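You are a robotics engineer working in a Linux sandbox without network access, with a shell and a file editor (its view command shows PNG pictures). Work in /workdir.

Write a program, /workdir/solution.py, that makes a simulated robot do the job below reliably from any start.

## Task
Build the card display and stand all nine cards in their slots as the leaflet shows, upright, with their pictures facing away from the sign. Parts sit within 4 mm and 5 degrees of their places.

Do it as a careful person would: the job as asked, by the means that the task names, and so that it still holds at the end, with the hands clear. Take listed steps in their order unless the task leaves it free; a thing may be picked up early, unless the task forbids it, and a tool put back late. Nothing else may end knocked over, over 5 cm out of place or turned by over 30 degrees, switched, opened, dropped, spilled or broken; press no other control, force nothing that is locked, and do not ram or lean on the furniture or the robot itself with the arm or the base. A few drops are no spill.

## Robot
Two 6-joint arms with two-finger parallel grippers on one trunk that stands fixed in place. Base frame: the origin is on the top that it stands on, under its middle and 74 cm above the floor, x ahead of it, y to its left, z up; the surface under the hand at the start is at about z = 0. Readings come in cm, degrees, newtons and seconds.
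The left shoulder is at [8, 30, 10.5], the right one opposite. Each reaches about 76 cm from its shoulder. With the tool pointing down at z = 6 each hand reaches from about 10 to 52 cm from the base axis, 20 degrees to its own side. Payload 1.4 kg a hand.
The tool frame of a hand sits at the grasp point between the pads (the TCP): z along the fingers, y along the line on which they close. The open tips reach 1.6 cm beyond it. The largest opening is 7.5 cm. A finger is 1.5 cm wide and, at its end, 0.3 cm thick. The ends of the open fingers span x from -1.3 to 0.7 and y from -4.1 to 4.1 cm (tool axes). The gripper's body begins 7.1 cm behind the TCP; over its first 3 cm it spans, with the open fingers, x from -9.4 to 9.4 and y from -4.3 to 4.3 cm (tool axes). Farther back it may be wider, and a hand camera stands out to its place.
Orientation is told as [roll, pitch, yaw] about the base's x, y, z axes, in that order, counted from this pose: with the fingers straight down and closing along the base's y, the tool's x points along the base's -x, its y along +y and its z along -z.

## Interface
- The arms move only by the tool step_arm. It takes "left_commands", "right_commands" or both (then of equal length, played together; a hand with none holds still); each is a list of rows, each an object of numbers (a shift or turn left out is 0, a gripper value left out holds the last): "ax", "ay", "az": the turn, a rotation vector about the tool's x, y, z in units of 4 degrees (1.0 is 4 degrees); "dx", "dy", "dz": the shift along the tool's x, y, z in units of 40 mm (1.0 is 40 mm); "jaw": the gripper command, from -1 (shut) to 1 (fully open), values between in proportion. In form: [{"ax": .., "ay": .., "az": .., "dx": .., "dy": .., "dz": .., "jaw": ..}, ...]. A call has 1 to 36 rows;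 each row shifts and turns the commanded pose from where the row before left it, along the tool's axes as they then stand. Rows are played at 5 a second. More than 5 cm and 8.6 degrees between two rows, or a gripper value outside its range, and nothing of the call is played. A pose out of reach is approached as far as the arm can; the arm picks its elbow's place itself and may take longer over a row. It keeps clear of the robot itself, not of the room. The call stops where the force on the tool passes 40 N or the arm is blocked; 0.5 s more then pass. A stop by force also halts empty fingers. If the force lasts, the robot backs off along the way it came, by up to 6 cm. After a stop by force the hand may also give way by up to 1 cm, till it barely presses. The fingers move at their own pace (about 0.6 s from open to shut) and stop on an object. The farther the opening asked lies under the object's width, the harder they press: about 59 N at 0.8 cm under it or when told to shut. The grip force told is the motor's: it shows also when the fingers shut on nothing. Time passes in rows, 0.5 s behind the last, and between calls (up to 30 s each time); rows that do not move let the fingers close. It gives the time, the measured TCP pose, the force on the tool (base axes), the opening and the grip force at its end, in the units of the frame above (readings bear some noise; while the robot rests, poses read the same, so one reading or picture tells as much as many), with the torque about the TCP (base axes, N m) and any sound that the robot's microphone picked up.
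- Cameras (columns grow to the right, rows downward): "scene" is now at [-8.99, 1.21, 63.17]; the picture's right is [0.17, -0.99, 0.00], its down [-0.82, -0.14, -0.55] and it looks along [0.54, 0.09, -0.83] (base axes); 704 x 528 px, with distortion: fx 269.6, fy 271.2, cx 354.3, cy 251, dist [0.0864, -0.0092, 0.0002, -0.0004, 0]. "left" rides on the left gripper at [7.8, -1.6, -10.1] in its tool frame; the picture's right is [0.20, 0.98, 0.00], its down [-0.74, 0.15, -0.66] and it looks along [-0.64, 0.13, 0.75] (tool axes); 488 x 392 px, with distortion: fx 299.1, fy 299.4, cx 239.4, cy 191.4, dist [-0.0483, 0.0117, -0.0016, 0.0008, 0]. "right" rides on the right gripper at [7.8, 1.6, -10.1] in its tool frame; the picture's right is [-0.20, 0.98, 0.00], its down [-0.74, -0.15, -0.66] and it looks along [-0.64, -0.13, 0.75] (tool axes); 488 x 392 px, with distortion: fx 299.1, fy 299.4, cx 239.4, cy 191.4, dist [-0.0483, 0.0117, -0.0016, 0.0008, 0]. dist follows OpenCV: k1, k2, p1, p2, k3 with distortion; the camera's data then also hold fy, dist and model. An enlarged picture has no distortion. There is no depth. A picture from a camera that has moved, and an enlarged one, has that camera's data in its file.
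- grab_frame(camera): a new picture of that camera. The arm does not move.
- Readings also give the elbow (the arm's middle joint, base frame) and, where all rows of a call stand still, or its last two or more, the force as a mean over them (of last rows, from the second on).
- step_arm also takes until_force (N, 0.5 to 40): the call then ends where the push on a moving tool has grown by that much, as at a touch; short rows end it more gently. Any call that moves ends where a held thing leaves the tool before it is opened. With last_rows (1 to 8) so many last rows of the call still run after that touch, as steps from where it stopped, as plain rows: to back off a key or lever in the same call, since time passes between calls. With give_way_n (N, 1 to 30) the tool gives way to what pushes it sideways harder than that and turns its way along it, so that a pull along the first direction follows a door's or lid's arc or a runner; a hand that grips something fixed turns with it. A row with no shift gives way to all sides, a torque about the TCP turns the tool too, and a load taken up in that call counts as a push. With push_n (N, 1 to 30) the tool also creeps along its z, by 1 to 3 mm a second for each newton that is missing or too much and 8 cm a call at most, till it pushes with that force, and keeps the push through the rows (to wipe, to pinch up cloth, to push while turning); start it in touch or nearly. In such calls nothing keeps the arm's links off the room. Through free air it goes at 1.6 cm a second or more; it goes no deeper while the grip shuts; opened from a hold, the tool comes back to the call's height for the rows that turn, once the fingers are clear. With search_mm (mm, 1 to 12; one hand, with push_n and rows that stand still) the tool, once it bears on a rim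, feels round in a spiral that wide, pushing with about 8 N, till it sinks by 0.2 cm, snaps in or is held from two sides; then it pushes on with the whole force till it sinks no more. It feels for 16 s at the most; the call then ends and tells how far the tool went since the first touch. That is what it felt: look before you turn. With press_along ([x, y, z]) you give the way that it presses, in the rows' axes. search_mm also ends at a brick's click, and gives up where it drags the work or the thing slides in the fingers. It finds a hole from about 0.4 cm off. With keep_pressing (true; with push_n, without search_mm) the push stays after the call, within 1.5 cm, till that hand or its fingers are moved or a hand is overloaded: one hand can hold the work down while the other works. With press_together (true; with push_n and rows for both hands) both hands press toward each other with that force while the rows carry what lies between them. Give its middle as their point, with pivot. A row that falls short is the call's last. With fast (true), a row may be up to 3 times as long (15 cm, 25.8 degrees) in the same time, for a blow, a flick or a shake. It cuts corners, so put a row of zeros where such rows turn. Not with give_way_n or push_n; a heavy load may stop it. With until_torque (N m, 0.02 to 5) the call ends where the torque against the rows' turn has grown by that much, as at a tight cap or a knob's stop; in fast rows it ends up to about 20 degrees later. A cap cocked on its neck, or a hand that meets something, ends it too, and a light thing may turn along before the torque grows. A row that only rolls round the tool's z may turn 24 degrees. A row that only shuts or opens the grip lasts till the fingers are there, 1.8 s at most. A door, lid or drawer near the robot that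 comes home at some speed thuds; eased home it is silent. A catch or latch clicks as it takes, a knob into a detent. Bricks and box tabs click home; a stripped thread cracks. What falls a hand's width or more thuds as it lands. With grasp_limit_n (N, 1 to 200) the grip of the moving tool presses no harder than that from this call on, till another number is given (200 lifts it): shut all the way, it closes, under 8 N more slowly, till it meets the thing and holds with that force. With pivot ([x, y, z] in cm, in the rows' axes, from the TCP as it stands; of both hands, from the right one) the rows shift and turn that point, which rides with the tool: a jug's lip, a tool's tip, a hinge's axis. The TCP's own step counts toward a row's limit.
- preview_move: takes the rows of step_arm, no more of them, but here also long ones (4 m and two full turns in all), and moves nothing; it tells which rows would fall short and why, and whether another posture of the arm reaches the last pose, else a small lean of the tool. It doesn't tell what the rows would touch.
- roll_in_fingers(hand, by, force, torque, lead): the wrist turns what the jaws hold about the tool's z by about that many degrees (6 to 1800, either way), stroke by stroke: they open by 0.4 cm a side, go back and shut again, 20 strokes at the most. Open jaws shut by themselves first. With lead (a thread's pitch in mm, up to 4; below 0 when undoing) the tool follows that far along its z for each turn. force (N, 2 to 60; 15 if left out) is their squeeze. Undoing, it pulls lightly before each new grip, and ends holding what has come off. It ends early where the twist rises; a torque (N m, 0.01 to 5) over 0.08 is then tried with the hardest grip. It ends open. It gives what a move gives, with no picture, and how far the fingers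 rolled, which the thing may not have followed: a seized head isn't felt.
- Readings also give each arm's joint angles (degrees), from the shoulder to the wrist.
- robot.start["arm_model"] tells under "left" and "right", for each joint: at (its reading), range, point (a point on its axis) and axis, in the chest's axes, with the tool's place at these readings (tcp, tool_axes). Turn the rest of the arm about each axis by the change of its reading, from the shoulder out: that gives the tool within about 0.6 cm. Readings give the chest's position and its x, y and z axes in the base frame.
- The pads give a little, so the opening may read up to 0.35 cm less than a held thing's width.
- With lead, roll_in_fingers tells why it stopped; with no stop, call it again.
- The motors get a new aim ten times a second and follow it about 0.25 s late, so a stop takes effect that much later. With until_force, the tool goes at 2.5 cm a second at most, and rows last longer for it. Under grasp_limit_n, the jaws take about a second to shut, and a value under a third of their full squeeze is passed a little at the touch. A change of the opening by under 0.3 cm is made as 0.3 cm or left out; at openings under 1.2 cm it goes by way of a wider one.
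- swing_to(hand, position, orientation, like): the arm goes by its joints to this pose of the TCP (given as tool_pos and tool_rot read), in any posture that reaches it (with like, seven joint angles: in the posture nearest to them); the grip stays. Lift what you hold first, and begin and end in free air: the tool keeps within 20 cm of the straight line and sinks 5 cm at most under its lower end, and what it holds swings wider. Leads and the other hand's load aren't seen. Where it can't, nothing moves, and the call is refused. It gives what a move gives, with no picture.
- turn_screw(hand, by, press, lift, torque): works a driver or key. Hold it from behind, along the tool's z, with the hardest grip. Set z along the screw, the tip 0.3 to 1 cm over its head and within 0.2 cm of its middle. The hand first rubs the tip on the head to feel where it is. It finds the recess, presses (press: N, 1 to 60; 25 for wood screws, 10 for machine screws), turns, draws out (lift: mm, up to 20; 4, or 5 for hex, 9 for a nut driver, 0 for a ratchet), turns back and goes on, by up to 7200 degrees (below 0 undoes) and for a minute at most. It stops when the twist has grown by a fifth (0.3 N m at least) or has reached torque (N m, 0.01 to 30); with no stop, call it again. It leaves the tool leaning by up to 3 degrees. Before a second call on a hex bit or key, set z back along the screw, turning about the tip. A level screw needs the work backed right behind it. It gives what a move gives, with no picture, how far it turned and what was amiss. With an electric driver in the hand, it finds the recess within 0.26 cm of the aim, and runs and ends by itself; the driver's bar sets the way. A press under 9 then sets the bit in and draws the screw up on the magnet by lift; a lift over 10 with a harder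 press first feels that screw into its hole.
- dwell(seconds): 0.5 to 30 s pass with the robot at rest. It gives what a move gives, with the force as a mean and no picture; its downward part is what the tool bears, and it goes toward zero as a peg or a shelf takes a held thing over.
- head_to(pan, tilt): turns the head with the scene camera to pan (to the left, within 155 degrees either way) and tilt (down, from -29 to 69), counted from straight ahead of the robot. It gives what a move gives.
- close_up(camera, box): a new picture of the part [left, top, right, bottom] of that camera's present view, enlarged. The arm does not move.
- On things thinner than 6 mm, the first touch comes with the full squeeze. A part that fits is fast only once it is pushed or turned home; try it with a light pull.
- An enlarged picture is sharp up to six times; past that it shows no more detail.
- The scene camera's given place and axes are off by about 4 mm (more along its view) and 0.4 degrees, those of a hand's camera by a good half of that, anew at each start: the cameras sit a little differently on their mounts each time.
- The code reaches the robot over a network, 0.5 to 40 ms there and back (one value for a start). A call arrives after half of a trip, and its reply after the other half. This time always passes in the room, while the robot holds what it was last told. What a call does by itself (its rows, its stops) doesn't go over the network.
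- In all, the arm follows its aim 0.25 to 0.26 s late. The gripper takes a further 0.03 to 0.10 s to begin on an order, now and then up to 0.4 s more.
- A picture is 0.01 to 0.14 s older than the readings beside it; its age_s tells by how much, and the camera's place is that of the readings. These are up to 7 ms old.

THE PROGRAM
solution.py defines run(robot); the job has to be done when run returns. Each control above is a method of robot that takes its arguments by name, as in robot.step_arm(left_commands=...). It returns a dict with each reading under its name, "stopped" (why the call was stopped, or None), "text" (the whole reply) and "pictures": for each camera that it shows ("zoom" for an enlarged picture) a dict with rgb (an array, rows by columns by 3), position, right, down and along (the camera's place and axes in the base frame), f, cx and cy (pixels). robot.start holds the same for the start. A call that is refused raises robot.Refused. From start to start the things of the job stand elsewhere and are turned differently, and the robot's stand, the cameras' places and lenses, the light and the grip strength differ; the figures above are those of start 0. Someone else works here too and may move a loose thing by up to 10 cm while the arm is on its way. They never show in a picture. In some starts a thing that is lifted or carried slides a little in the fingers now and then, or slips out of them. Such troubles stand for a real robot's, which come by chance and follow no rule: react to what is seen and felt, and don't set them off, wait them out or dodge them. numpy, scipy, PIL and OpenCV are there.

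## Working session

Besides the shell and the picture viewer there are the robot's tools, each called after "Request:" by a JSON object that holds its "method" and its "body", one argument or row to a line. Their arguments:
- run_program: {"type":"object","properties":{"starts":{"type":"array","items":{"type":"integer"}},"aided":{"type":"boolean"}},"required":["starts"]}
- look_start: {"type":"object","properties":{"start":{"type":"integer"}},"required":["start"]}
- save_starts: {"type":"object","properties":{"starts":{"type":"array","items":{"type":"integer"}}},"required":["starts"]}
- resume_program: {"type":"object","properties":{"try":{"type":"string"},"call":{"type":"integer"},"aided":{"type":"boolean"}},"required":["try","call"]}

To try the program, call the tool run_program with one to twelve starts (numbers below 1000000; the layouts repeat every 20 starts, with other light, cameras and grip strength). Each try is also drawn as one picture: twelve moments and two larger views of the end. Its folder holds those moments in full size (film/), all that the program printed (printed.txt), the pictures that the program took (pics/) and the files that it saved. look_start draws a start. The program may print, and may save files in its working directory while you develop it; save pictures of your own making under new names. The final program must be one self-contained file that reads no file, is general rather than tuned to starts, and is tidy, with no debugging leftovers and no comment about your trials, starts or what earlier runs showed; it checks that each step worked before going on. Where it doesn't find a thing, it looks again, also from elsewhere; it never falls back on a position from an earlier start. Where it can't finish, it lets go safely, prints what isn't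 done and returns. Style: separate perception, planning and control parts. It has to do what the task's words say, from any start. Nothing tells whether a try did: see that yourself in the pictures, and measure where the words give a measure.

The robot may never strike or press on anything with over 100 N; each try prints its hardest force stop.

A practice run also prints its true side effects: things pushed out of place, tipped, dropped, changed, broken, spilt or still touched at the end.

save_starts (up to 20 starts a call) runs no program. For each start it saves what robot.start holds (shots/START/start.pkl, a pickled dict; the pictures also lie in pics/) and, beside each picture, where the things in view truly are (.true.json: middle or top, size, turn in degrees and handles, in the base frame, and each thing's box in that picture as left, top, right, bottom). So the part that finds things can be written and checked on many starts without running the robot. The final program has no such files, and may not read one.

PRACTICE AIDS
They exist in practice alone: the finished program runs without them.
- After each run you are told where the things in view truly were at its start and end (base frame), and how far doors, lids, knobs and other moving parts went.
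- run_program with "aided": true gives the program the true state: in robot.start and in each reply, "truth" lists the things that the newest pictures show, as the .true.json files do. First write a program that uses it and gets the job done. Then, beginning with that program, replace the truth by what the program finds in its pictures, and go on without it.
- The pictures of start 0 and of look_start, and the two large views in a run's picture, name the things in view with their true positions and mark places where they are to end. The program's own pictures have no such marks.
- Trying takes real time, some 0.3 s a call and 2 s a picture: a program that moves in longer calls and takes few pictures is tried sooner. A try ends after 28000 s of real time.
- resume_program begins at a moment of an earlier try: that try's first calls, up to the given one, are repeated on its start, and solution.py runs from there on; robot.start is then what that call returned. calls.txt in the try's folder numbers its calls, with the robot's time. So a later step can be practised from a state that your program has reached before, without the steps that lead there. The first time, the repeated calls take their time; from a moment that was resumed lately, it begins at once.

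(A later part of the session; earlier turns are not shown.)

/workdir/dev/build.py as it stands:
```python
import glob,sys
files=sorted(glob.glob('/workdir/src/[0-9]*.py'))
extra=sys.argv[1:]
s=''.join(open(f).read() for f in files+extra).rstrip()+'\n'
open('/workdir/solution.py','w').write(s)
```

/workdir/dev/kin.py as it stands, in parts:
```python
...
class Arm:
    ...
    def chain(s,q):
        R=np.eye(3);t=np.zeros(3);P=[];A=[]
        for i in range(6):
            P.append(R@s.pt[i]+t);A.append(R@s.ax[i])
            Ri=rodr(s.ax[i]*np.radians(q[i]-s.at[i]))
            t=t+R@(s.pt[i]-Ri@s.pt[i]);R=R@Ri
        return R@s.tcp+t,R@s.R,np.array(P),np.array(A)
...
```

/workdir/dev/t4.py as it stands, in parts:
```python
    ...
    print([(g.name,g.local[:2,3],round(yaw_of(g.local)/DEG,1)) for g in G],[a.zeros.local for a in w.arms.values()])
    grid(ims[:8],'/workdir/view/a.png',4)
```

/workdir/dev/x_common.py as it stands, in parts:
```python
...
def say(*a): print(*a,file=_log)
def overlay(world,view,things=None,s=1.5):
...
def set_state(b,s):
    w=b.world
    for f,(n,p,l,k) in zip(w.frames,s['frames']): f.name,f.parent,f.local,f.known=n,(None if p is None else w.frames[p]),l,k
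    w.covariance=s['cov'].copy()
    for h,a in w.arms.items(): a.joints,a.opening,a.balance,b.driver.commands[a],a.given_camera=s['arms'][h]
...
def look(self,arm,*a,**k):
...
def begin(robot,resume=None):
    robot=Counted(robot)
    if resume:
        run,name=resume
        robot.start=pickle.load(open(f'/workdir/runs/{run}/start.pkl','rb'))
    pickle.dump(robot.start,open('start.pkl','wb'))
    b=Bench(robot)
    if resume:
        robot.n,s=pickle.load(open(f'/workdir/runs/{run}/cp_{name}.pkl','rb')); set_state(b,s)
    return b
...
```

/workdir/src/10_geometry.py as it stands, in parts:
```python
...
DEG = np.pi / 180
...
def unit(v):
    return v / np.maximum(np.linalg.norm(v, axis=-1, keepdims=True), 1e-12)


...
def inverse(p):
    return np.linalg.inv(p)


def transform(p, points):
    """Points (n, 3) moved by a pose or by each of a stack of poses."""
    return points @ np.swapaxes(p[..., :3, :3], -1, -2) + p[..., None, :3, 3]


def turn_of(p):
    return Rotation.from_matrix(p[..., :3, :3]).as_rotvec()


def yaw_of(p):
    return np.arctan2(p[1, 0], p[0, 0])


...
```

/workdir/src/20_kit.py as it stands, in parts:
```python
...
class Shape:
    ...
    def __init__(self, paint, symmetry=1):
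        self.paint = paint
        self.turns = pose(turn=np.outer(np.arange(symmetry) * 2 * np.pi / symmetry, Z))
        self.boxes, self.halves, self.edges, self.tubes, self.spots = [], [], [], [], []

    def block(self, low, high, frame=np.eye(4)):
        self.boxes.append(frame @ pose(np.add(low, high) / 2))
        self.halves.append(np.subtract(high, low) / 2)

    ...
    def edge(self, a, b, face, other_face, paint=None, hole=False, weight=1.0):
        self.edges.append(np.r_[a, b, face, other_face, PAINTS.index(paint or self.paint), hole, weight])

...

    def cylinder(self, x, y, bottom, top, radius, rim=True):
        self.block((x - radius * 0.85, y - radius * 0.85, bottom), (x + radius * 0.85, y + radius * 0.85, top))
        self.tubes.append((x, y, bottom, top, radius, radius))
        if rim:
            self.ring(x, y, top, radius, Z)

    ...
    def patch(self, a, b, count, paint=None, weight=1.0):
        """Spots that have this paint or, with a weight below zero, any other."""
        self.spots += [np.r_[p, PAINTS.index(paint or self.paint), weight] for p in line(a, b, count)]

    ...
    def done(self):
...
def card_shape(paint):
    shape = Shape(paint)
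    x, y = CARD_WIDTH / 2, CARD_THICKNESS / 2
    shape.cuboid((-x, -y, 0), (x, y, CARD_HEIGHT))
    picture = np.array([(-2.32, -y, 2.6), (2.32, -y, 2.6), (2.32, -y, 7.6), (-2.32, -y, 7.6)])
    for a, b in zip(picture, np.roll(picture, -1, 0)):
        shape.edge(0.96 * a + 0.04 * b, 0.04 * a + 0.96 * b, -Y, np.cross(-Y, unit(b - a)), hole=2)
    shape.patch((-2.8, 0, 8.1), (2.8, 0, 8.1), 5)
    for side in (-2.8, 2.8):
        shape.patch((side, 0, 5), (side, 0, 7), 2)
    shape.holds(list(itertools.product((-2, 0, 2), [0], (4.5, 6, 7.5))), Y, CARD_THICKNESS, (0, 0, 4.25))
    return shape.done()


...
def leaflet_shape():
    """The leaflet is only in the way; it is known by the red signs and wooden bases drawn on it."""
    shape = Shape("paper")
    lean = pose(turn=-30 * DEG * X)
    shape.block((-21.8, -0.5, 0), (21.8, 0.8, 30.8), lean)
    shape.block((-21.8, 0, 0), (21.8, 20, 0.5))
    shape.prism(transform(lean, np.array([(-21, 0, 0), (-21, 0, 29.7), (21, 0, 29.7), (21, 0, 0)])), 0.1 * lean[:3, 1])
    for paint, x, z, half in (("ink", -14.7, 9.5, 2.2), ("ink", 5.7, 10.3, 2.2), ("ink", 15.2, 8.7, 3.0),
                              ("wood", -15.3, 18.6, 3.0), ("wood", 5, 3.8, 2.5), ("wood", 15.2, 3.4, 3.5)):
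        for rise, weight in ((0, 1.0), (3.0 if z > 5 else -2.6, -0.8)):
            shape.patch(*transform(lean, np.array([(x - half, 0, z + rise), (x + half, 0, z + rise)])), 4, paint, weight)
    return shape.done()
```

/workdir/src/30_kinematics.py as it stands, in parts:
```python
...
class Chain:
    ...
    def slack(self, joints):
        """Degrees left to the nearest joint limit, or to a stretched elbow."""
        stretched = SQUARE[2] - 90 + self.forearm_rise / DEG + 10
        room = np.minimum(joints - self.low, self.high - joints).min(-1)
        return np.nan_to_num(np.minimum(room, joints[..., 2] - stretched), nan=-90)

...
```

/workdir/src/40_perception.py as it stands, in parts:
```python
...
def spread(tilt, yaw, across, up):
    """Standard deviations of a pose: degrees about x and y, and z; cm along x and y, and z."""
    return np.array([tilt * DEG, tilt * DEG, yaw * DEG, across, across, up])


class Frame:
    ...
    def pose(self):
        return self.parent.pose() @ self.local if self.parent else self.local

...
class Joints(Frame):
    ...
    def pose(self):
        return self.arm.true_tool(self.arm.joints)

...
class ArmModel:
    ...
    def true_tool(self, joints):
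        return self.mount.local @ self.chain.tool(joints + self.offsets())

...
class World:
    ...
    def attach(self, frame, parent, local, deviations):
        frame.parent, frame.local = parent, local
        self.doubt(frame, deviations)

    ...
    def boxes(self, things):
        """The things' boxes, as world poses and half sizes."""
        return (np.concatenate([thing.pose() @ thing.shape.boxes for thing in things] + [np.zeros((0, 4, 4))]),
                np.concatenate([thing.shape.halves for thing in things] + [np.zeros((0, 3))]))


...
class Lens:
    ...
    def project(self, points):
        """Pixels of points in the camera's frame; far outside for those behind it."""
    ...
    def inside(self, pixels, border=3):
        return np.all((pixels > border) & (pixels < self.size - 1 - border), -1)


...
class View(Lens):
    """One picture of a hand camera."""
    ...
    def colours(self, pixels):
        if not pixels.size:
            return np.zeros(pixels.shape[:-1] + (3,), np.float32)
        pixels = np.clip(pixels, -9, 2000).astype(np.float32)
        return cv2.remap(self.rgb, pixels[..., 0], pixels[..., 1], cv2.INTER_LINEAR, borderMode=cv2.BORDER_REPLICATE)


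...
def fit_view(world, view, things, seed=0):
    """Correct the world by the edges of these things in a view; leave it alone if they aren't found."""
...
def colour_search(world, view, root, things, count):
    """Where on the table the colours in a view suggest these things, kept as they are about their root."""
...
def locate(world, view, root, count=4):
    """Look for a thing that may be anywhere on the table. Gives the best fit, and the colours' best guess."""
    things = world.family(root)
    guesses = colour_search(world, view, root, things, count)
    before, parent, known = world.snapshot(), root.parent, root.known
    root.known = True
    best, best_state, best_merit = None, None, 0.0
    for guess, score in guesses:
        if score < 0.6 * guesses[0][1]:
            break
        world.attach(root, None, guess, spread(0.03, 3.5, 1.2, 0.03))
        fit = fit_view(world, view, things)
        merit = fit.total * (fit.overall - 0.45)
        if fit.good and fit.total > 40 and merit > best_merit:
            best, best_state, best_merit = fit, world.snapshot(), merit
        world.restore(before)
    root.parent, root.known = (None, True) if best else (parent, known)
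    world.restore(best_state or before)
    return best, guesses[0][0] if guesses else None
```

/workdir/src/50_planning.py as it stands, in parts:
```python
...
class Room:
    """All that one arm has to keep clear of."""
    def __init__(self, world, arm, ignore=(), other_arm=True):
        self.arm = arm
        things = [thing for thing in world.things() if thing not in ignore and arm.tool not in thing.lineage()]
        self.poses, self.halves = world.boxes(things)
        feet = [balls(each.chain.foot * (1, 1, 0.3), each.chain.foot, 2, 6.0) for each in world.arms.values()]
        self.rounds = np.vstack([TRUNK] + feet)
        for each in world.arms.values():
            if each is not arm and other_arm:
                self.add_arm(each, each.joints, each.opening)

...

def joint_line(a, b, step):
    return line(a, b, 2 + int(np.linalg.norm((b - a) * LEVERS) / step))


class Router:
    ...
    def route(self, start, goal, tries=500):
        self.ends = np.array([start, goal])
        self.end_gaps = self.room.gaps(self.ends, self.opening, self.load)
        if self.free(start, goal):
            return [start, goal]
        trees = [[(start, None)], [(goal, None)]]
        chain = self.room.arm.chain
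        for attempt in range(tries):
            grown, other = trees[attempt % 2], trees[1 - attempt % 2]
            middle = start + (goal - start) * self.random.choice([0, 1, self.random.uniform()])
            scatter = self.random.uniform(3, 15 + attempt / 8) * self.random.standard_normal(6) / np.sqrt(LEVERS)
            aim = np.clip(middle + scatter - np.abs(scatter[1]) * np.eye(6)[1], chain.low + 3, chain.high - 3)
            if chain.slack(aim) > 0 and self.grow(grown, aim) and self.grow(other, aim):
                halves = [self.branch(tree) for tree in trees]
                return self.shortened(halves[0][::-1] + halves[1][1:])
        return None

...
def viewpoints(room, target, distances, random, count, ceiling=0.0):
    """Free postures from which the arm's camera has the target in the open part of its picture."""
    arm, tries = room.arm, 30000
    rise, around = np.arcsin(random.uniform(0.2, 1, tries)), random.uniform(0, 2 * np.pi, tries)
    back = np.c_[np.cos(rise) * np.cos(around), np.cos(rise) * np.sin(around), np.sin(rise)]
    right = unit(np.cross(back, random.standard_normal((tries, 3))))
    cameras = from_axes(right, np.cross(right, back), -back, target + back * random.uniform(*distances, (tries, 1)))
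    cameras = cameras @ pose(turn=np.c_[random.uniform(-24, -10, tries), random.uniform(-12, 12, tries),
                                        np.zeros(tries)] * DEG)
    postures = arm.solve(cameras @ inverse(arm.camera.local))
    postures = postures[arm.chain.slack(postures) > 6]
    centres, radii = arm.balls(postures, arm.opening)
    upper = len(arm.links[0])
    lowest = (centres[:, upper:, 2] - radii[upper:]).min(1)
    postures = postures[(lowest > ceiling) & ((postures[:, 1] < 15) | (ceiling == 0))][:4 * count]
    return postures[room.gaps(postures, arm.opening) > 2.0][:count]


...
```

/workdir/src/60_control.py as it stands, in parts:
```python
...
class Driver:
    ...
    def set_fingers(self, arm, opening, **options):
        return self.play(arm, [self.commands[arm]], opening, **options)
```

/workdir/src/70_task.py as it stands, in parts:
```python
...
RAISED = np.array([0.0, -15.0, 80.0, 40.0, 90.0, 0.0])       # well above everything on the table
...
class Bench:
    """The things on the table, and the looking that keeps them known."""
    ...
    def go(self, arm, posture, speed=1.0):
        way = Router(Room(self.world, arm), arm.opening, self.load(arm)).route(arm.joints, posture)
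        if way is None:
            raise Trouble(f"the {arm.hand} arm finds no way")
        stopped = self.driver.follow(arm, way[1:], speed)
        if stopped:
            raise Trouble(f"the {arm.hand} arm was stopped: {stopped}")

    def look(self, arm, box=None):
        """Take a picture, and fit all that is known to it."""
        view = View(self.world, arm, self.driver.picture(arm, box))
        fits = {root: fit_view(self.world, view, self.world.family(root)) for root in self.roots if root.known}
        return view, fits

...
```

Request:
{"method": "run_program", "body": {
  "starts": [1]
}}

```text
start 1: the program crashed; ended at 109 s after 47 calls; force stops 0; side effects: none; picture: runs/013_start1/film.png
truly, at the start (base frame, cm): display base middle [43.4, -8.4, 2.5], turned 133.0 degrees; stepped side middle [22.6, 22.3, 6.2], turned 135.0 degrees; sign post middle [10.3, 9.4, 10.5], turned 135.0 degrees; stepped side middle [19.7, 25.1, 6.2], turned 135.0 degrees; sign post middle [10.5, 15.6, 10.5], turned 135.0 degrees; display sign middle [61.3, -20.8, 2.8], turned -138.0 degrees; card shelf middle [74.3, -35.0, 1.3], turned -138.0 degrees; red tree card middle [24.7, 15.1, 5.0], turned 135.0 degrees; blue star card middle [29.1, 7.0, 5.0], turned 135.0 degrees; yellow bauble card middle [17.1, 7.5, 5.0], turned 135.0 degrees; card shelf middle [69.8, -30.1, 1.3], turned -138.0 degrees; green heart card middle [36.7, 14.6, 5.0], turned 135.0 degrees; pink snowman card middle [28.6, 18.9, 5.0], turned 135.0 degrees; purple wreath card middle [32.9, 10.8, 5.0], turned 135.0 degrees; card shelf middle [65.4, -25.2, 1.3], turned -138.0 degrees; orange gift card middle [25.2, 3.2, 5.0], turned 135.0 degrees
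truly, at the end (base frame, cm): display base middle [43.4, -8.4, 2.5], turned 133.0 degrees; stepped side middle [22.6, 22.3, 6.2], turned 135.0 degrees; sign post middle [10.3, 9.4, 10.5], turned 135.0 degrees; stepped side middle [19.7, 25.1, 6.2], turned 135.0 degrees; sign post middle [10.5, 15.6, 10.5], turned 135.0 degrees; display sign middle [61.3, -20.8, 2.8], turned -138.0 degrees; card shelf middle [74.3, -35.0, 1.3], turned -138.0 degrees; red tree card middle [24.7, 15.1, 5.0], turned 135.0 degrees; blue star card middle [29.1, 7.0, 5.0], turned 135.0 degrees; yellow bauble card middle [17.1, 7.5, 5.0], turned 135.0 degrees; card shelf middle [69.8, -30.1, 1.3], turned -138.0 degrees; green heart card middle [36.7, 14.6, 5.0], turned 135.0 degrees; pink snowman card middle [28.6, 18.9, 5.0], turned 135.0 degrees; purple wreath card middle [32.9, 10.8, 5.0], turned 135.0 degrees; card shelf middle [65.4, -25.2, 1.3], turned -138.0 degrees; orange gift card middle [25.2, 3.2, 5.0], turned 135.0 degrees
Traceback (most recent call last):
  File "solution.py", line 1452, in run
    b=begin(robot); b.survey(); report(b)
                    ~~~~~~~~^^
  File "solution.py", line 1362, in survey
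    raise Trouble("not found: " + ", ".join(root.name for root in self.roots if not root.known))
<run_path>.Trouble: not found: leaflet
```

```bash
cd /workdir && cat runs/$(ls runs | tail -1)/log.txt
```

```text
  [6] look right 
  [8] look right base 128/0.98 green tray 444/0.93
  [10] look right 
  [12] look right base 49/1.00
  [14] look right base 65/1.00 green tray 317/0.90
  [16] look right base 27/1.00
  [18] look right base 119/0.96 white tray 506/0.69
  [21] look left base 174/0.88 white tray 236/0.49X green tray 253/0.87
  [23] look left base 143/0.99 white tray 36/0.34X green tray 204/0.93
  [25] look left base 205/0.89 white tray 237/0.54X green tray 300/0.93
  [27] look left base 125/0.81 white tray 475/0.58
  [29] look left base 11/0.00X
  [32] look right base 211/0.98 white tray 116/0.64 green tray 232/0.99
  [34] look right base 192/0.98 white tray 33/0.66 green tray 366/0.95
  [37] look right base 98/0.94 green tray 316/0.83
  [40] look right base 58/1.00 white tray 470/0.63
  [42] look right base 9/0.26X green tray 455/0.95
  [44] look right base 131/1.00 white tray 278/0.53X green tray 21/1.00
  [46] look right base 58/0.93 white tray 476/0.75
```

```bash
cd /workdir && cat > dev/tools.py <<'E'
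import sys,json,glob,pickle,os,time
_src=''.join(open(f).read() for f in sorted(glob.glob('/workdir/src/[0-9]*.py'))+['/workdir/dev/x_common.py'])
open('/tmp/sol_dev.py','w').write(_src); sys.path.insert(0,'/tmp')
from sol_dev import *
import sol_dev
def load(f):
    c=json.load(open(f.replace('.png','.json')))
    c={k:(np.array(v) if isinstance(v,list) else v) for k,v in c.items()}
    c['rgb']=cv2.imread(f)[:,:,::-1].copy(); return c
def grid(ims,out='/workdir/view/a.png',cols=2):
    h=max(i.shape[0] for i in ims);w=max(i.shape[1] for i in ims);cols=min(cols,len(ims));rows=(len(ims)+cols-1)//cols
    S=np.zeros((rows*h,cols*w,3),np.uint8)
    for k,i in enumerate(ims):
        r,c=divmod(k,cols);S[r*h:r*h+i.shape[0],c*w:c*w+i.shape[1]]=i
    cv2.imwrite(out,S)
def rundir(r): return sorted(glob.glob(f'/workdir/runs/{r}*'))[-1]
class Dummy:
    Refused=Exception
    def __init__(s,start): s.start=start
def bench_of(run): return Bench(Dummy(pickle.load(open(rundir(run)+'/start.pkl','rb'))))
def load_look(run,n,after=True,b=None):
    b=b or bench_of(run)
    hand,s0,s1,p=pickle.load(open(rundir(run)+'/looks/%03d.pkl'%n,'rb'))
    s0['cov']=s0['cov'].astype(float); s1['cov']=s0['cov']; set_state(b,s1 if after else s0)
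    p['rgb']=cv2.imdecode(p['rgb'],1); a=b.world.arms[hand]
    return b,a,View(b.world,a,p)
def looks_of(run): return sorted(int(os.path.basename(f)[:-4]) for f in glob.glob(rundir(run)+'/looks/*.pkl'))
def raw(v,s=1): return cv2.resize(np.clip(v.rgb[:,:,::-1],0,255).astype(np.uint8),None,fx=s,fy=s,interpolation=cv2.INTER_CUBIC)
def rectify(v,frame,xr,yr,s=30,step=1):
    xs=np.arange(xr[0]*s,xr[1]*s)/s;ys=np.arange(yr[1]*s,yr[0]*s,-1)/s
    P=np.stack(np.broadcast_arrays(xs[None],ys[:,None],0),-1).reshape(-1,3)
    px=v.project(transform(inverse(v.camera.pose())@frame,P)).reshape(len(ys),len(xs),2)
    im=np.clip(v.colours(px)[:,:,::-1],0,255).astype(np.uint8).copy();im[~v.inside(px,0)]=0
    for x in np.arange(np.ceil(xr[0]/step)*step,xr[1],step):
        u=int(round((x-xr[0])*s));cv2.putText(im,'%g'%x,(u-5,10),0,.33,(255,255,0),1)
        for y in np.arange(np.ceil(yr[0]/step)*step,yr[1],step):
            w=int(round((yr[1]-y)*s));cv2.circle(im,(u,w),1,(255,0,0),-1);cv2.putText(im,'%g'%y,(0,w+4),0,.33,(255,255,0),1)
    return im
E
cat > dev/show.py <<'E'
from tools import *
run,cols,s=sys.argv[1],int(sys.argv[2]),float(sys.argv[3]);ims=[];b=bench_of(run)
for n in sys.argv[4:]:
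    _,a,v=load_look(run,int(n.rstrip('rb')),not n.endswith('b'),b)
    im=raw(v,s) if n.endswith('r') else overlay(b.world,v,s=s);cv2.putText(im,n+a.hand[0],(4,16),0,.55,(0,255,255),2);ims.append(im)
grid(ims,cols=cols)
E
cat > dev/t5.py <<'E'
from tools import *
ims=[]
for n in (10,12,14,16,37):
    b,a,v=load_look('013',n);L=b.leaflet
    g=colour_search(b.world,v,L,[L],3);print(n,[(p[:2,3].tolist(),round(yaw_of(p)/DEG),round(float(s),2)) for p,s in g])
    if not g: continue
    L.known=True;b.world.attach(L,None,g[0][0],spread(.03,3.5,1.2,.03));f=fit_view(b.world,v,[L]);print(f.total,f.overall,f.good)
    ims.append(overlay(b.world,v,[L],1))
grid(ims,cols=3)
E
cd dev && python3 t5.py
```

```text
10 [([56.0, -47.0], 130, 0.43), ([53.0, -50.0], 145, 0.19), ([55.0, -61.0], -50, 0.18)]
0.0 0.0 False
12 [([52.0, 12.0], -45, 0.34), ([64.0, 21.0], -5, 0.31), ([46.0, 14.0], -5, 0.31)]
0.0 0.0 False
14 [([57.0, -47.0], 130, 0.36), ([64.0, -52.0], 145, 0.22), ([69.0, -62.0], 130, 0.21)]
0.0 0.0 False
16 [([58.0, 8.0], -50, 0.26), ([58.0, 5.0], -40, 0.26), ([58.0, 12.0], -60, 0.25)]
0.0 0.0 False
37 [([84.0, -15.0], -145, 0.13), ([81.0, -17.0], -145, 0.13)]
0.0 0.0 False
```

View /workdir/view/a.png

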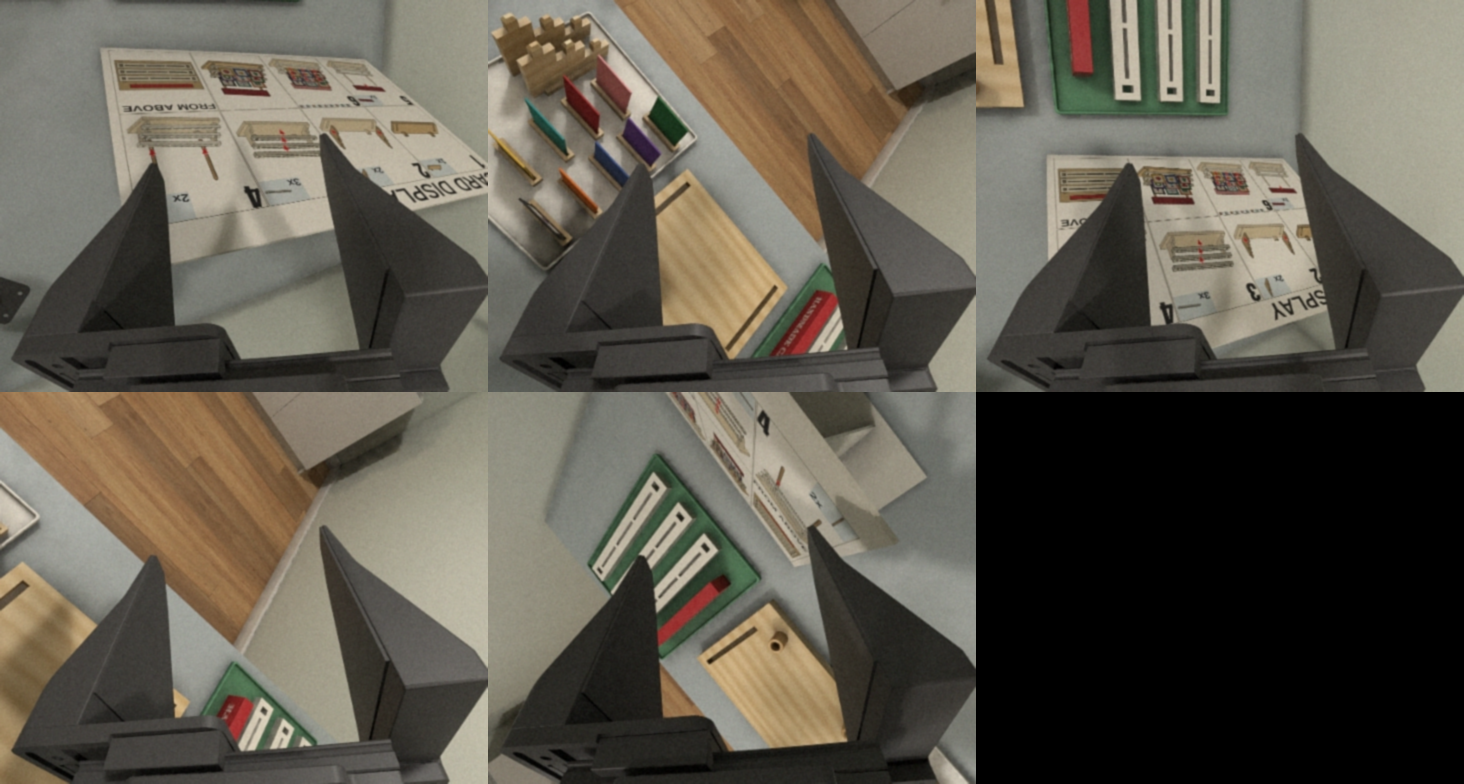

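```bash
cd /workdir && python3 - <<'E'
p='src/20_kit.py';s=open(p).read()
s=s.replace('''    shape.block((-21.8, -0.5, 0), (21.8, 0.8, 30.8), lean)
    shape.block((-21.8, 0, 0), (21.8, 20, 0.5))
''','''    shape.block((-21, 0, 0), (21, 0.1, 29.7), lean)
    shape.block((-21, 1, 0), (21, 20, 0.2))
    shape.block((-6, 10, 0), (6, 17, 14))
    shape.margin = 0.7
''')
s=s.replace("        self.paint = paint\n","        self.paint, self.margin = paint, 0.0\n")
open(p,'w').write(s)
p='src/50_planning.py';s=open(p).read()
s=s.replace('''        self.poses, self.halves = world.boxes(things)
        feet''','''        self.poses, self.halves = world.boxes(things)
        self.halves += np.repeat([t.shape.margin for t in things], [len(t.shape.boxes) for t in things])[:, None]
        feet''')
s=s.replace('''def joint_line(a, b, step):''','''def close_to_home(arm, postures):
    """Walls are not modelled, so the hand goes no farther out than the work itself makes it."""
    tools = arm.true_tool(postures)
    return np.linalg.norm(tools[..., :2, 3] - arm.chain.foot[:2], axis=-1) < 56


def joint_line(a, b, step):''')
s=s.replace("if chain.slack(aim) > 0 and self.grow","if chain.slack(aim) > 0 and close_to_home(self.room.arm, aim) and self.grow")
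s=s.replace('''    postures = postures[arm.chain.slack(postures) > 6]
''','''    postures = postures[arm.chain.slack(postures) > 6]
    postures = postures[close_to_home(arm, postures)]
''')
open(p,'w').write(s)
E
cat > dev/t5.py <<'E'
from tools import *
ims=[]
for n in (10,14):
    b,a,v=load_look('013',n);L=b.leaflet
    g=colour_search(b.world,v,L,[L],3)
    L.known=True;b.world.attach(L,None,g[0][0],spread(1,3.5,1.2,.03));f=fit_view(b.world,v,[L]);print(f.total,f.overall,f.good,L.local[:3,3],turn_of(pose(turn=-yaw_of(L.local)*Z)@L.local)/DEG)
    ims.append(overlay(b.world,v,[L],1.3))
    if n==10: ims.append(rectify(v,L.local@pose(turn=60*DEG*X),(-23,23),(-2,32),16,5))
grid(ims,cols=3)
E
cd dev && python3 t5.py
```

```text
97.0 0.9690721649484536 True [ 55.6  -46.9    0.01] [ 0.63 -0.64  0.  ]
49.0 1.0 True [ 56.1  -46.85   0.01] [ 1.09  0.09 -0.  ]
```

View /workdir/view/a.png

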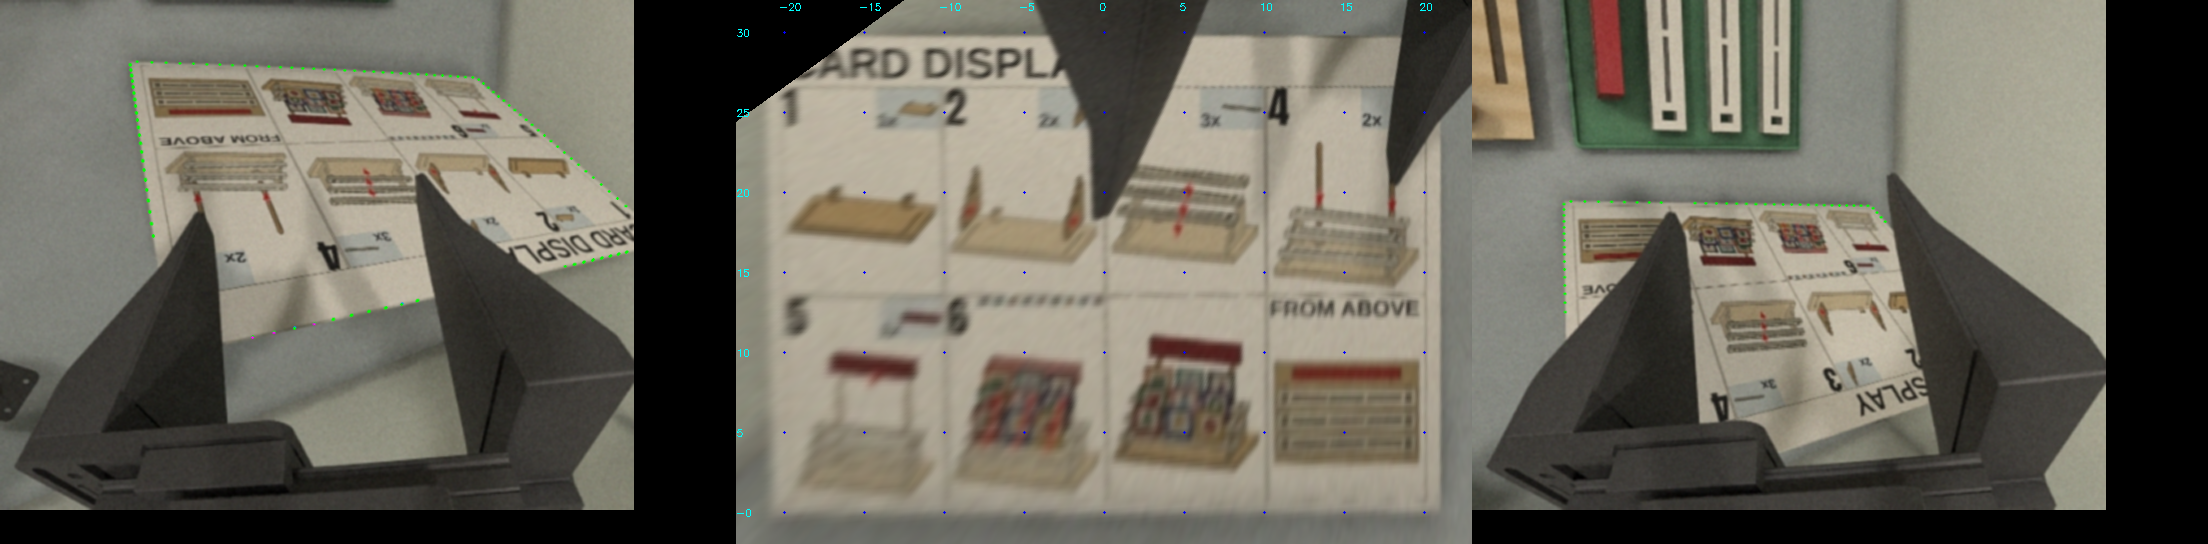

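```bash
cd /workdir && python3 - <<'E'
p='src/20_kit.py';s=open(p).read()
i=s.index('    for paint, x, z, half in (("ink"')
s=s[:i]+'''    for paint, x, z, half in (("ink", -14.4, 9.1, 2.2), ("ink", 5.7, 10.15, 2.2), ("ink", 15.2, 8.7, 3.0),
                              ("wood", -15.3, 18.4, 3.0), ("wood", 5, 3.7, 2.5), ("wood", 15.2, 3.5, 3.5)):
        for rise, weight in ((0, 1.0), (3.0 if z > 5 else -2.6, -0.8)):
            shape.patch(*transform(lean, np.array([(x - half, 0, z + rise), (x + half, 0, z + rise)])), 4, paint, weight)
    for paint, outline in (("ink", [(-17.1, 8.75), (-11.8, 8.35), (-11.7, 9.55), (-17.0, 9.95)]),
                           ("ink", [(2.85, 9.75), (8.5, 9.3), (8.6, 10.65), (2.9, 11.1)]),
                           ("wood", [(10.65, 3.2), (19.7, 3.2), (19.7, 9.45), (10.65, 9.45)])):
        shape.drawing(transform(lean, np.array([(x, 0, z) for x, z in outline])), -lean[:3, 1], paint)
    return shape.done()
'''
s=s.replace('''    def cylinder(self''','''    def drawing(self, outline, face, paint):
        """A patch of paint on a face, its outline anticlockwise as it is seen."""
        for a, b in zip(outline, np.roll(outline, -1, 0)):
            self.edge(0.96 * a + 0.04 * b, 0.04 * a + 0.96 * b, face, np.cross(unit(a - b), face) * -1, paint, hole=2)

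    def cylinder(self''')
s=s.replace('''    picture = np.array([(-2.32, -y, 2.6), (2.32, -y, 2.6), (2.32, -y, 7.6), (-2.32, -y, 7.6)])
    for a, b in zip(picture, np.roll(picture, -1, 0)):
        shape.edge(0.96 * a + 0.04 * b, 0.04 * a + 0.96 * b, -Y, np.cross(-Y, unit(b - a)), hole=2)
''','''    shape.drawing(np.array([(-2.32, -y, 2.6), (-2.32, -y, 7.6), (2.32, -y, 7.6), (2.32, -y, 2.6)]), -Y, paint)
''')
s=s.replace('''"""A patch of paint on a face, its outline anticlockwise as it is seen."""''','''"""An outline on a face, with this paint on its left as it is seen."""''').replace("np.cross(unit(a - b), face) * -1","np.cross(unit(b - a), face)")
open(p,'w').write(s)
p='src/70_task.py';s=open(p).read()
s=s.replace("for root in self.roots if root.known}","for root in self.roots[:3] if root.known}")
open(p,'w').write(s)
p='src/40_perception.py';s=open(p).read()
s=s.replace("if fit.good and fit.total > 40 and merit > best_merit:","if fit.good and fit.total > 60 and fit.overall > 0.6 and merit > best_merit:")
s=s.replace("spread(0.03, 3.5, 1.2, 0.03))","spread(0.03 + root.shape.margin, 3.5, 1.2, 0.03))")
open(p,'w').write(s)
E
python3 dev/build.py dev/x_common.py dev/x_meas.py
```

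```text
(no output)
```

Request:
{"method": "run_program", "body": {
  "starts": [1]
}}

```text
start 1: the program ran to its end; ended at 201 s after 78 calls; force stops 0; side effects: none; picture: runs/014_start1/film.png
truly, at the start (base frame, cm): display base middle [43.4, -8.4, 2.5], turned 133.0 degrees; stepped side middle [22.6, 22.3, 6.2], turned 135.0 degrees; sign post middle [10.3, 9.4, 10.5], turned 135.0 degrees; stepped side middle [19.7, 25.1, 6.2], turned 135.0 degrees; sign post middle [10.5, 15.6, 10.5], turned 135.0 degrees; display sign middle [61.3, -20.8, 2.8], turned -138.0 degrees; card shelf middle [74.3, -35.0, 1.3], turned -138.0 degrees; red tree card middle [24.7, 15.1, 5.0], turned 135.0 degrees; blue star card middle [29.1, 7.0, 5.0], turned 135.0 degrees; yellow bauble card middle [17.1, 7.5, 5.0], turned 135.0 degrees; card shelf middle [69.8, -30.1, 1.3], turned -138.0 degrees; green heart card middle [36.7, 14.6, 5.0], turned 135.0 degrees; pink snowman card middle [28.6, 18.9, 5.0], turned 135.0 degrees; purple wreath card middle [32.9, 10.8, 5.0], turned 135.0 degrees; card shelf middle [65.4, -25.2, 1.3], turned -138.0 degrees; orange gift card middle [25.2, 3.2, 5.0], turned 135.0 degrees
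truly, at the end (base frame, cm): display base middle [43.4, -8.4, 2.5], turned 133.0 degrees; stepped side middle [22.6, 22.3, 6.2], turned 135.0 degrees; sign post middle [10.3, 9.4, 10.5], turned 135.0 degrees; stepped side middle [19.7, 25.1, 6.2], turned 135.0 degrees; sign post middle [10.5, 15.6, 10.5], turned 135.0 degrees; display sign middle [61.3, -20.8, 2.8], turned -138.0 degrees; card shelf middle [74.3, -35.0, 1.3], turned -138.0 degrees; red tree card middle [24.7, 15.1, 5.0], turned 135.0 degrees; blue star card middle [29.1, 7.0, 5.0], turned 135.0 degrees; yellow bauble card middle [17.1, 7.5, 5.0], turned 135.0 degrees; card shelf middle [69.8, -30.1, 1.3], turned -138.0 degrees; green heart card middle [36.7, 14.6, 5.0], turned 135.0 degrees; pink snowman card middle [28.6, 18.9, 5.0], turned 135.0 degrees; purple wreath card middle [32.9, 10.8, 5.0], turned 135.0 degrees; card shelf middle [65.4, -25.2, 1.3], turned -138.0 degrees; orange gift card middle [25.2, 3.2, 5.0], turned 135.0 degrees
```

```bash
cd /workdir && cat runs/$(ls runs | tail -1)/log.txt
```

```text
  [6] look right 
  [8] look right base 126/0.98 green tray 445/0.93
  [10] look right 
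  [12] look right base 121/0.82 green tray 6/1.00X
  [14] look right base 28/1.00 green tray 292/0.95
  [16] look right base 68/1.00
  [18] look right base 96/0.88
[('base', array([44.56, -7.97]), np.float64(133.2)), ('white tray', array([25.79, 15.5 ]), np.float64(134.8)), ('green tray', array([ 70.91, -29.68]), np.float64(-137.7)), ('leaflet', array([ 55.93, -46.91]), np.float64(128.3))]
left [-0. -0.  0.  0. -0. -0.] [-0. -0. -0.] [-0.  0. -0.] [-0. -0.  0.] [0.15 0.15 0.25]
right [0.28 0.64 0.88 2.76 1.85 0.75] [ 2.62  0.93 -0.22] [ 0.55 -0.83 -0.  ] [-0.06  0.15 -0.03] [0.11 0.09 0.12]
  [21] look right base 121/0.90 white tray 266/0.75
  [23] look right base 18/0.63 green tray 467/0.64X
  [25] look right base 180/0.88 white tray 184/0.78 green tray 62/0.98
  [27] look right base 99/0.83 white tray 396/0.71
  [29] look right base 135/0.85 green tray 242/0.65
  [31] look right base 98/0.87 green tray 564/0.98
  [33] look right base 231/0.89 green tray 165/0.65
  [35] look right base 204/0.86 white tray 45/0.76
  [39] look left base 209/0.85 white tray 240/0.49X green tray 408/0.91
  [41] look left base 189/0.90 white tray 285/0.83 green tray 287/0.71
  [44] look left white tray 542/0.65
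  [46] look left base 176/0.90 white tray 317/0.75 green tray 276/0.74
  [48] look left base 72/0.70 white tray 619/0.49X green tray 102/0.38X
  [50] look left base 184/0.86 white tray 210/0.68 green tray 142/0.85
  [52] look left base 139/0.86 green tray 83/0.80
[('base', array([45.  , -7.65]), np.float64(132.9)), ('white tray', array([26.43, 15.93]), np.float64(134.6)), ('green tray', array([ 71.29, -29.49]), np.float64(-137.9)), ('leaflet', array([ 56.17, -46.78]), np.float64(127.9))]
left [0.15 0.57 0.01 0.66 0.15 2.48] [ 2.11  1.1  -0.45] [ 0.27 -0.78  0.  ] [ 0.11 -0.07 -0.24] [0.05 0.04 0.06]
right [-0.34  0.6   0.05  3.46  1.43  0.8 ] [ 2.81  1.19 -0.44] [ 0.23 -0.62 -0.  ] [ 0.17 -0.07  0.05] [0.04 0.02 0.03]
checkpoint cal 53
no view [ 76.71 -24.58   2.01]
no view [ 78.72 -22.77   2.01]
  [55] look right base 137/0.92 green tray 55/0.96
closeup [ 45.21 -19.05   5.12]
  [56] look right base 97/0.46X
  [58] look right base 139/0.83 green tray 620/0.92
closeup [ 69.25 -27.3   -0.09]
  [59] look right base 127/0.89 green tray 726/0.93
  [61] look right base 91/0.92 white tray 517/0.63
closeup [24.03 13.84 -0.07]
  [62] look right base 95/0.90 white tray 608/0.69
  [64] look right base 78/0.86 white tray 122/0.74
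closeup [22.75  0.34  1.43]
  [65] look right white tray 140/0.92
  [67] look right white tray 324/0.66
closeup [12.01 13.33  1.94]
  [68] look right white tray 124/0.76X
  [72] look left white tray 453/0.72
closeup [22.99 25.    1.94]
  [73] look left white tray 517/0.73
  [76] look left base 81/0.86 green tray 110/0.89
closeup [ 50.59 -50.94  13.08]
  [77] look left base 75/0.87 green tray 151/0.91
checkpoint end 78
```

```bash
cd /workdir/dev && python3 show.py 014 2 1 56 65 68 73
```

```text
(no output)
```

View /workdir/view/a.png

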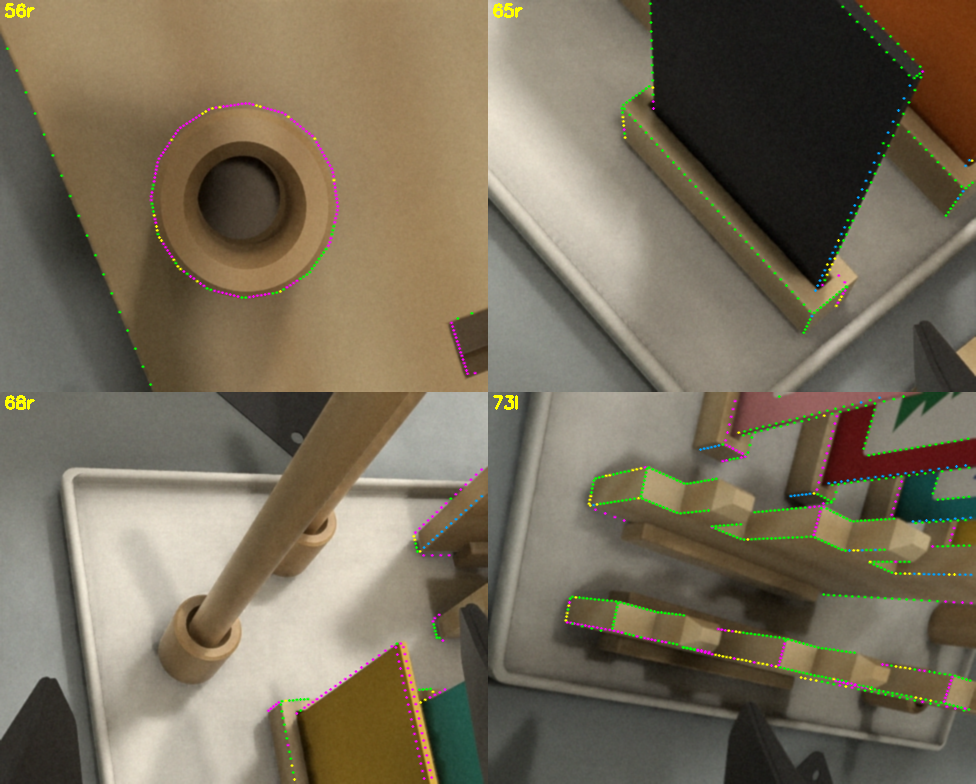

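```bash
cd /workdir/dev && cat > t6.py <<'E'
from tools import *
b=bench_of('014');ims=[]
_,a,v=load_look('014',61,b=b);ims.append(rectify(v,b.white_tray.pose()@pose((0,0,1.5)),(-17,17),(-15,21),22,2))
_,a,v=load_look('014',72,b=b);ims.append(rectify(v,b.white_tray.pose()@pose((0,0,1.5)),(-17,17),(-15,21),22,2))
grid(ims,cols=2)
ims=[]
_,a,v=load_look('014',59,b=b);ims.append(rectify(v,b.green_tray.pose()@pose((0,0,1)),(-18,18),(-19,13),22,2))
_,a,v=load_look('014',65,b=b);ims.append(rectify(v,b.white_tray.pose()@pose((-8.82,13.5,1.9)),(-5,5),(-3,5),70,1))
grid(ims,'/workdir/view/b.png',cols=2)
E
python3 t6.py
```

```text
(no output)
```

View /workdir/view/a.png

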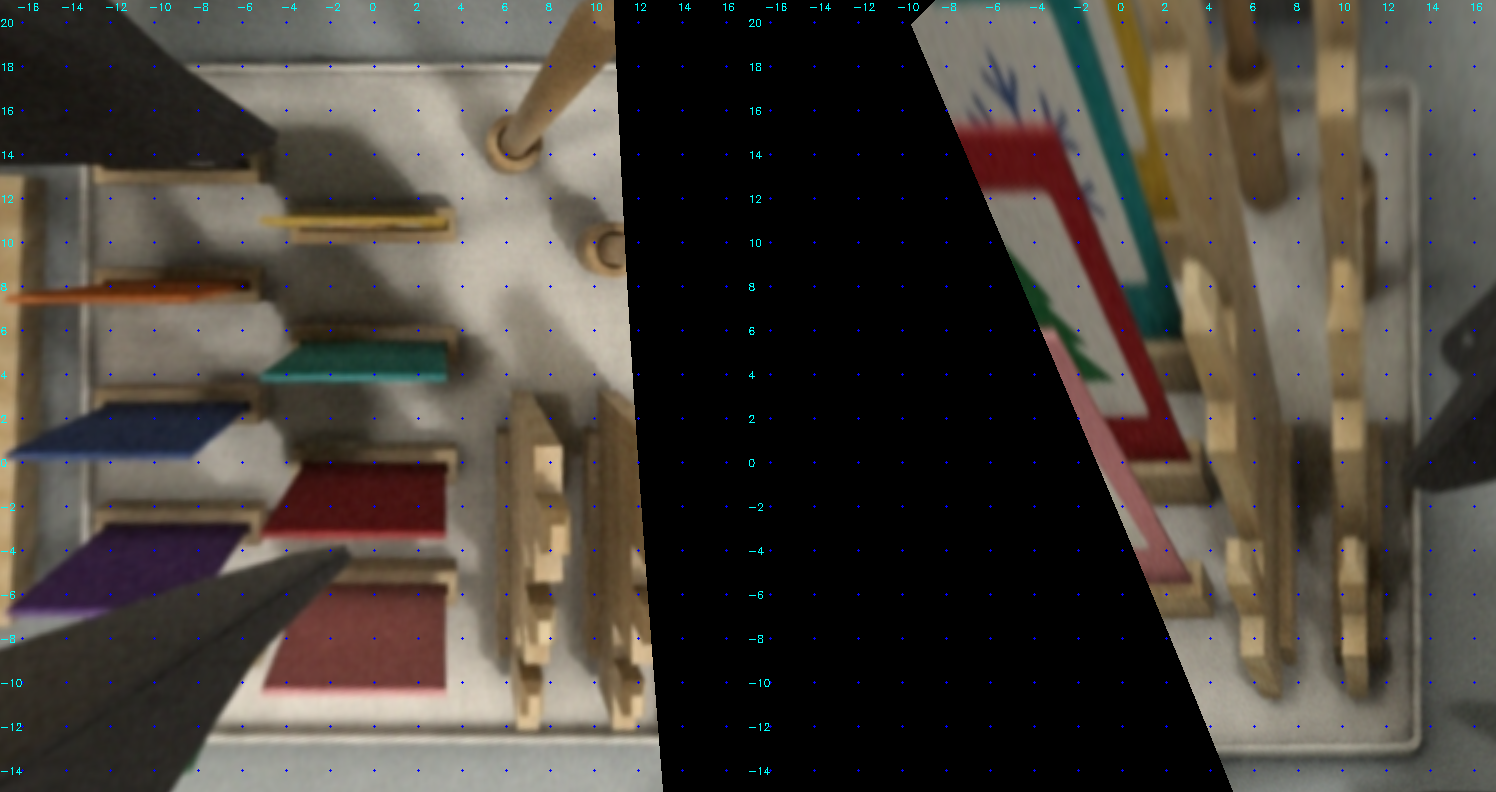

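View /workdir/view/b.png

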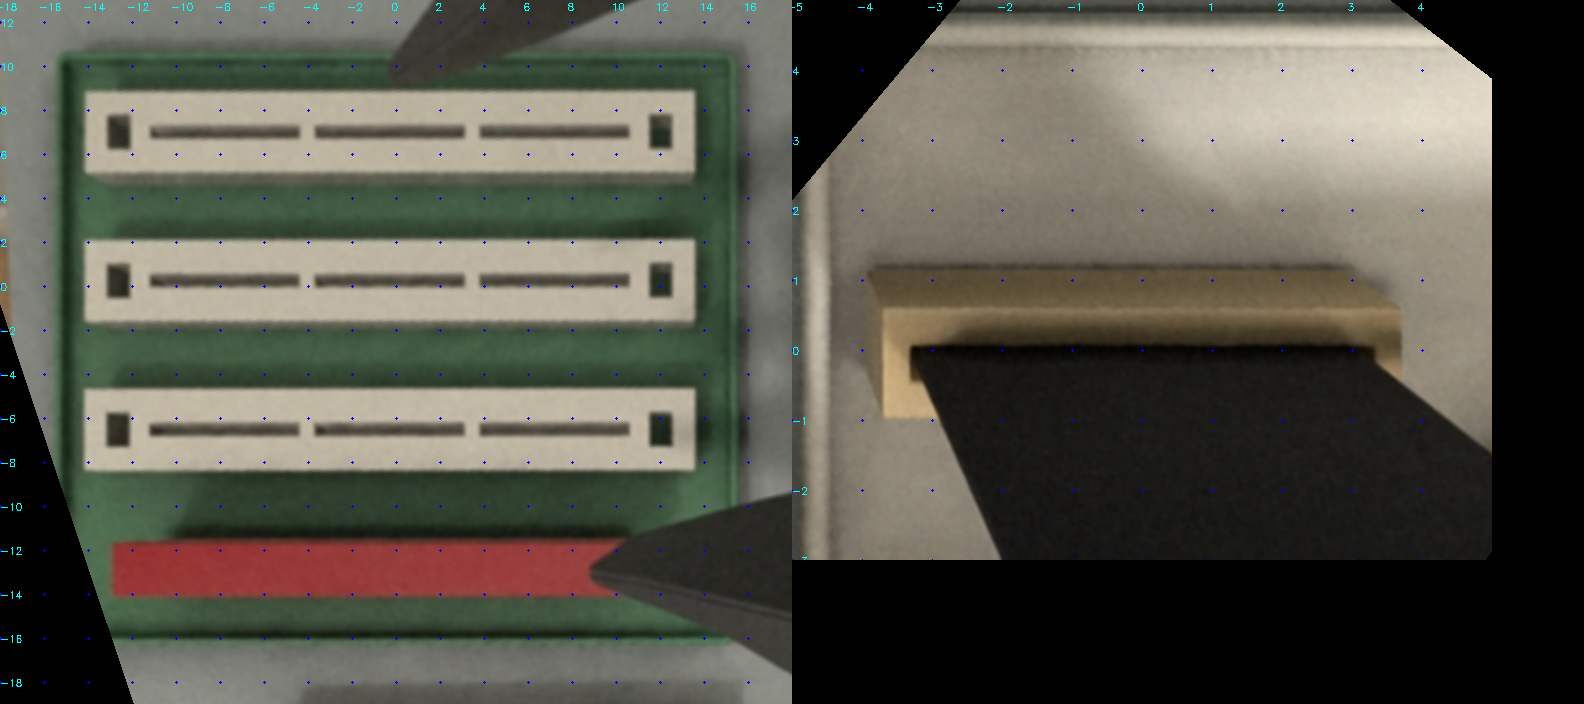

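```bash
cd /workdir && cat > dev/x_meas2.py <<'E'

def closeup(b,arm,point,dist,zoom,prefer):
    o=viewpoints(Room(b.world,arm),point,dist,b.random,200)
    if not len(o): say('no view',point); return
    back=unit((arm.true_tool(o)@arm.camera.local)[:,:3,3]-point)
    b.go(arm,o[np.argmax(back@unit(np.array(prefer,float)))]); b.look(arm)
    u,v=arm.lens.project(transform(inverse(arm.camera.pose()),point[None]))[0]
    w,h=244/zoom,196/zoom; u=np.clip(u,w,488-w); v=np.clip(v,h,392-h)
    say('closeup',point,back[np.argmax(back@unit(np.array(prefer,float)))]); b.look(arm,[int(u-w),int(v-h),int(u+w),int(v+h)])
def run(robot):
    b=begin(robot,('014_start1','cal'))
    at=lambda f,*p:transform(f.pose(),np.array([p or (0,0,0)],float))[0]
    way=lambda f,*p:f.pose()[:3,:3]@np.array(p,float)
    R,L=b.right,b.left
    closeup(b,R,at(b.shelves[0],10,0,1.6),(14,25),5,(0,0,1))
    closeup(b,R,at(b.shelves[0],10,0,1.6),(14,25),5,way(b.shelves[1],1,0,1))
    closeup(b,R,at(b.shelves[0],10,0,1.6),(14,25),5,way(b.shelves[1],0,-.5,1))
    closeup(b,R,at(b.base,-12,4,2),(14,22),4,way(b.base,0,1,1))
    b.go(R,RAISED)
    for q,op,view in (([-35,20,100,45,90,0],7.5,(0,1,0)),([-35,20,100,45,90,0],2.2,(0,1,0)),([-35,20,100,10,90,90],2.2,None),([-35,20,100,10,90,-90],2.2,None),([-35,20,100,10,90,-90],7.5,None)):
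        b.go(L,np.array(q,float)); b.driver.set_fingers(L,op)
        p=at(L.tool,-2,0,-9)
        side=np.cross(Z,unit((p-L.chain.foot)*(1,1,0)))*-1
        closeup(b,R,p,(30,50),1.3,side)
    b.go(R,RAISED);b.go(L,RAISED)
E
python3 dev/build.py dev/x_common.py dev/x_meas2.py
```

```text
(no output)
```

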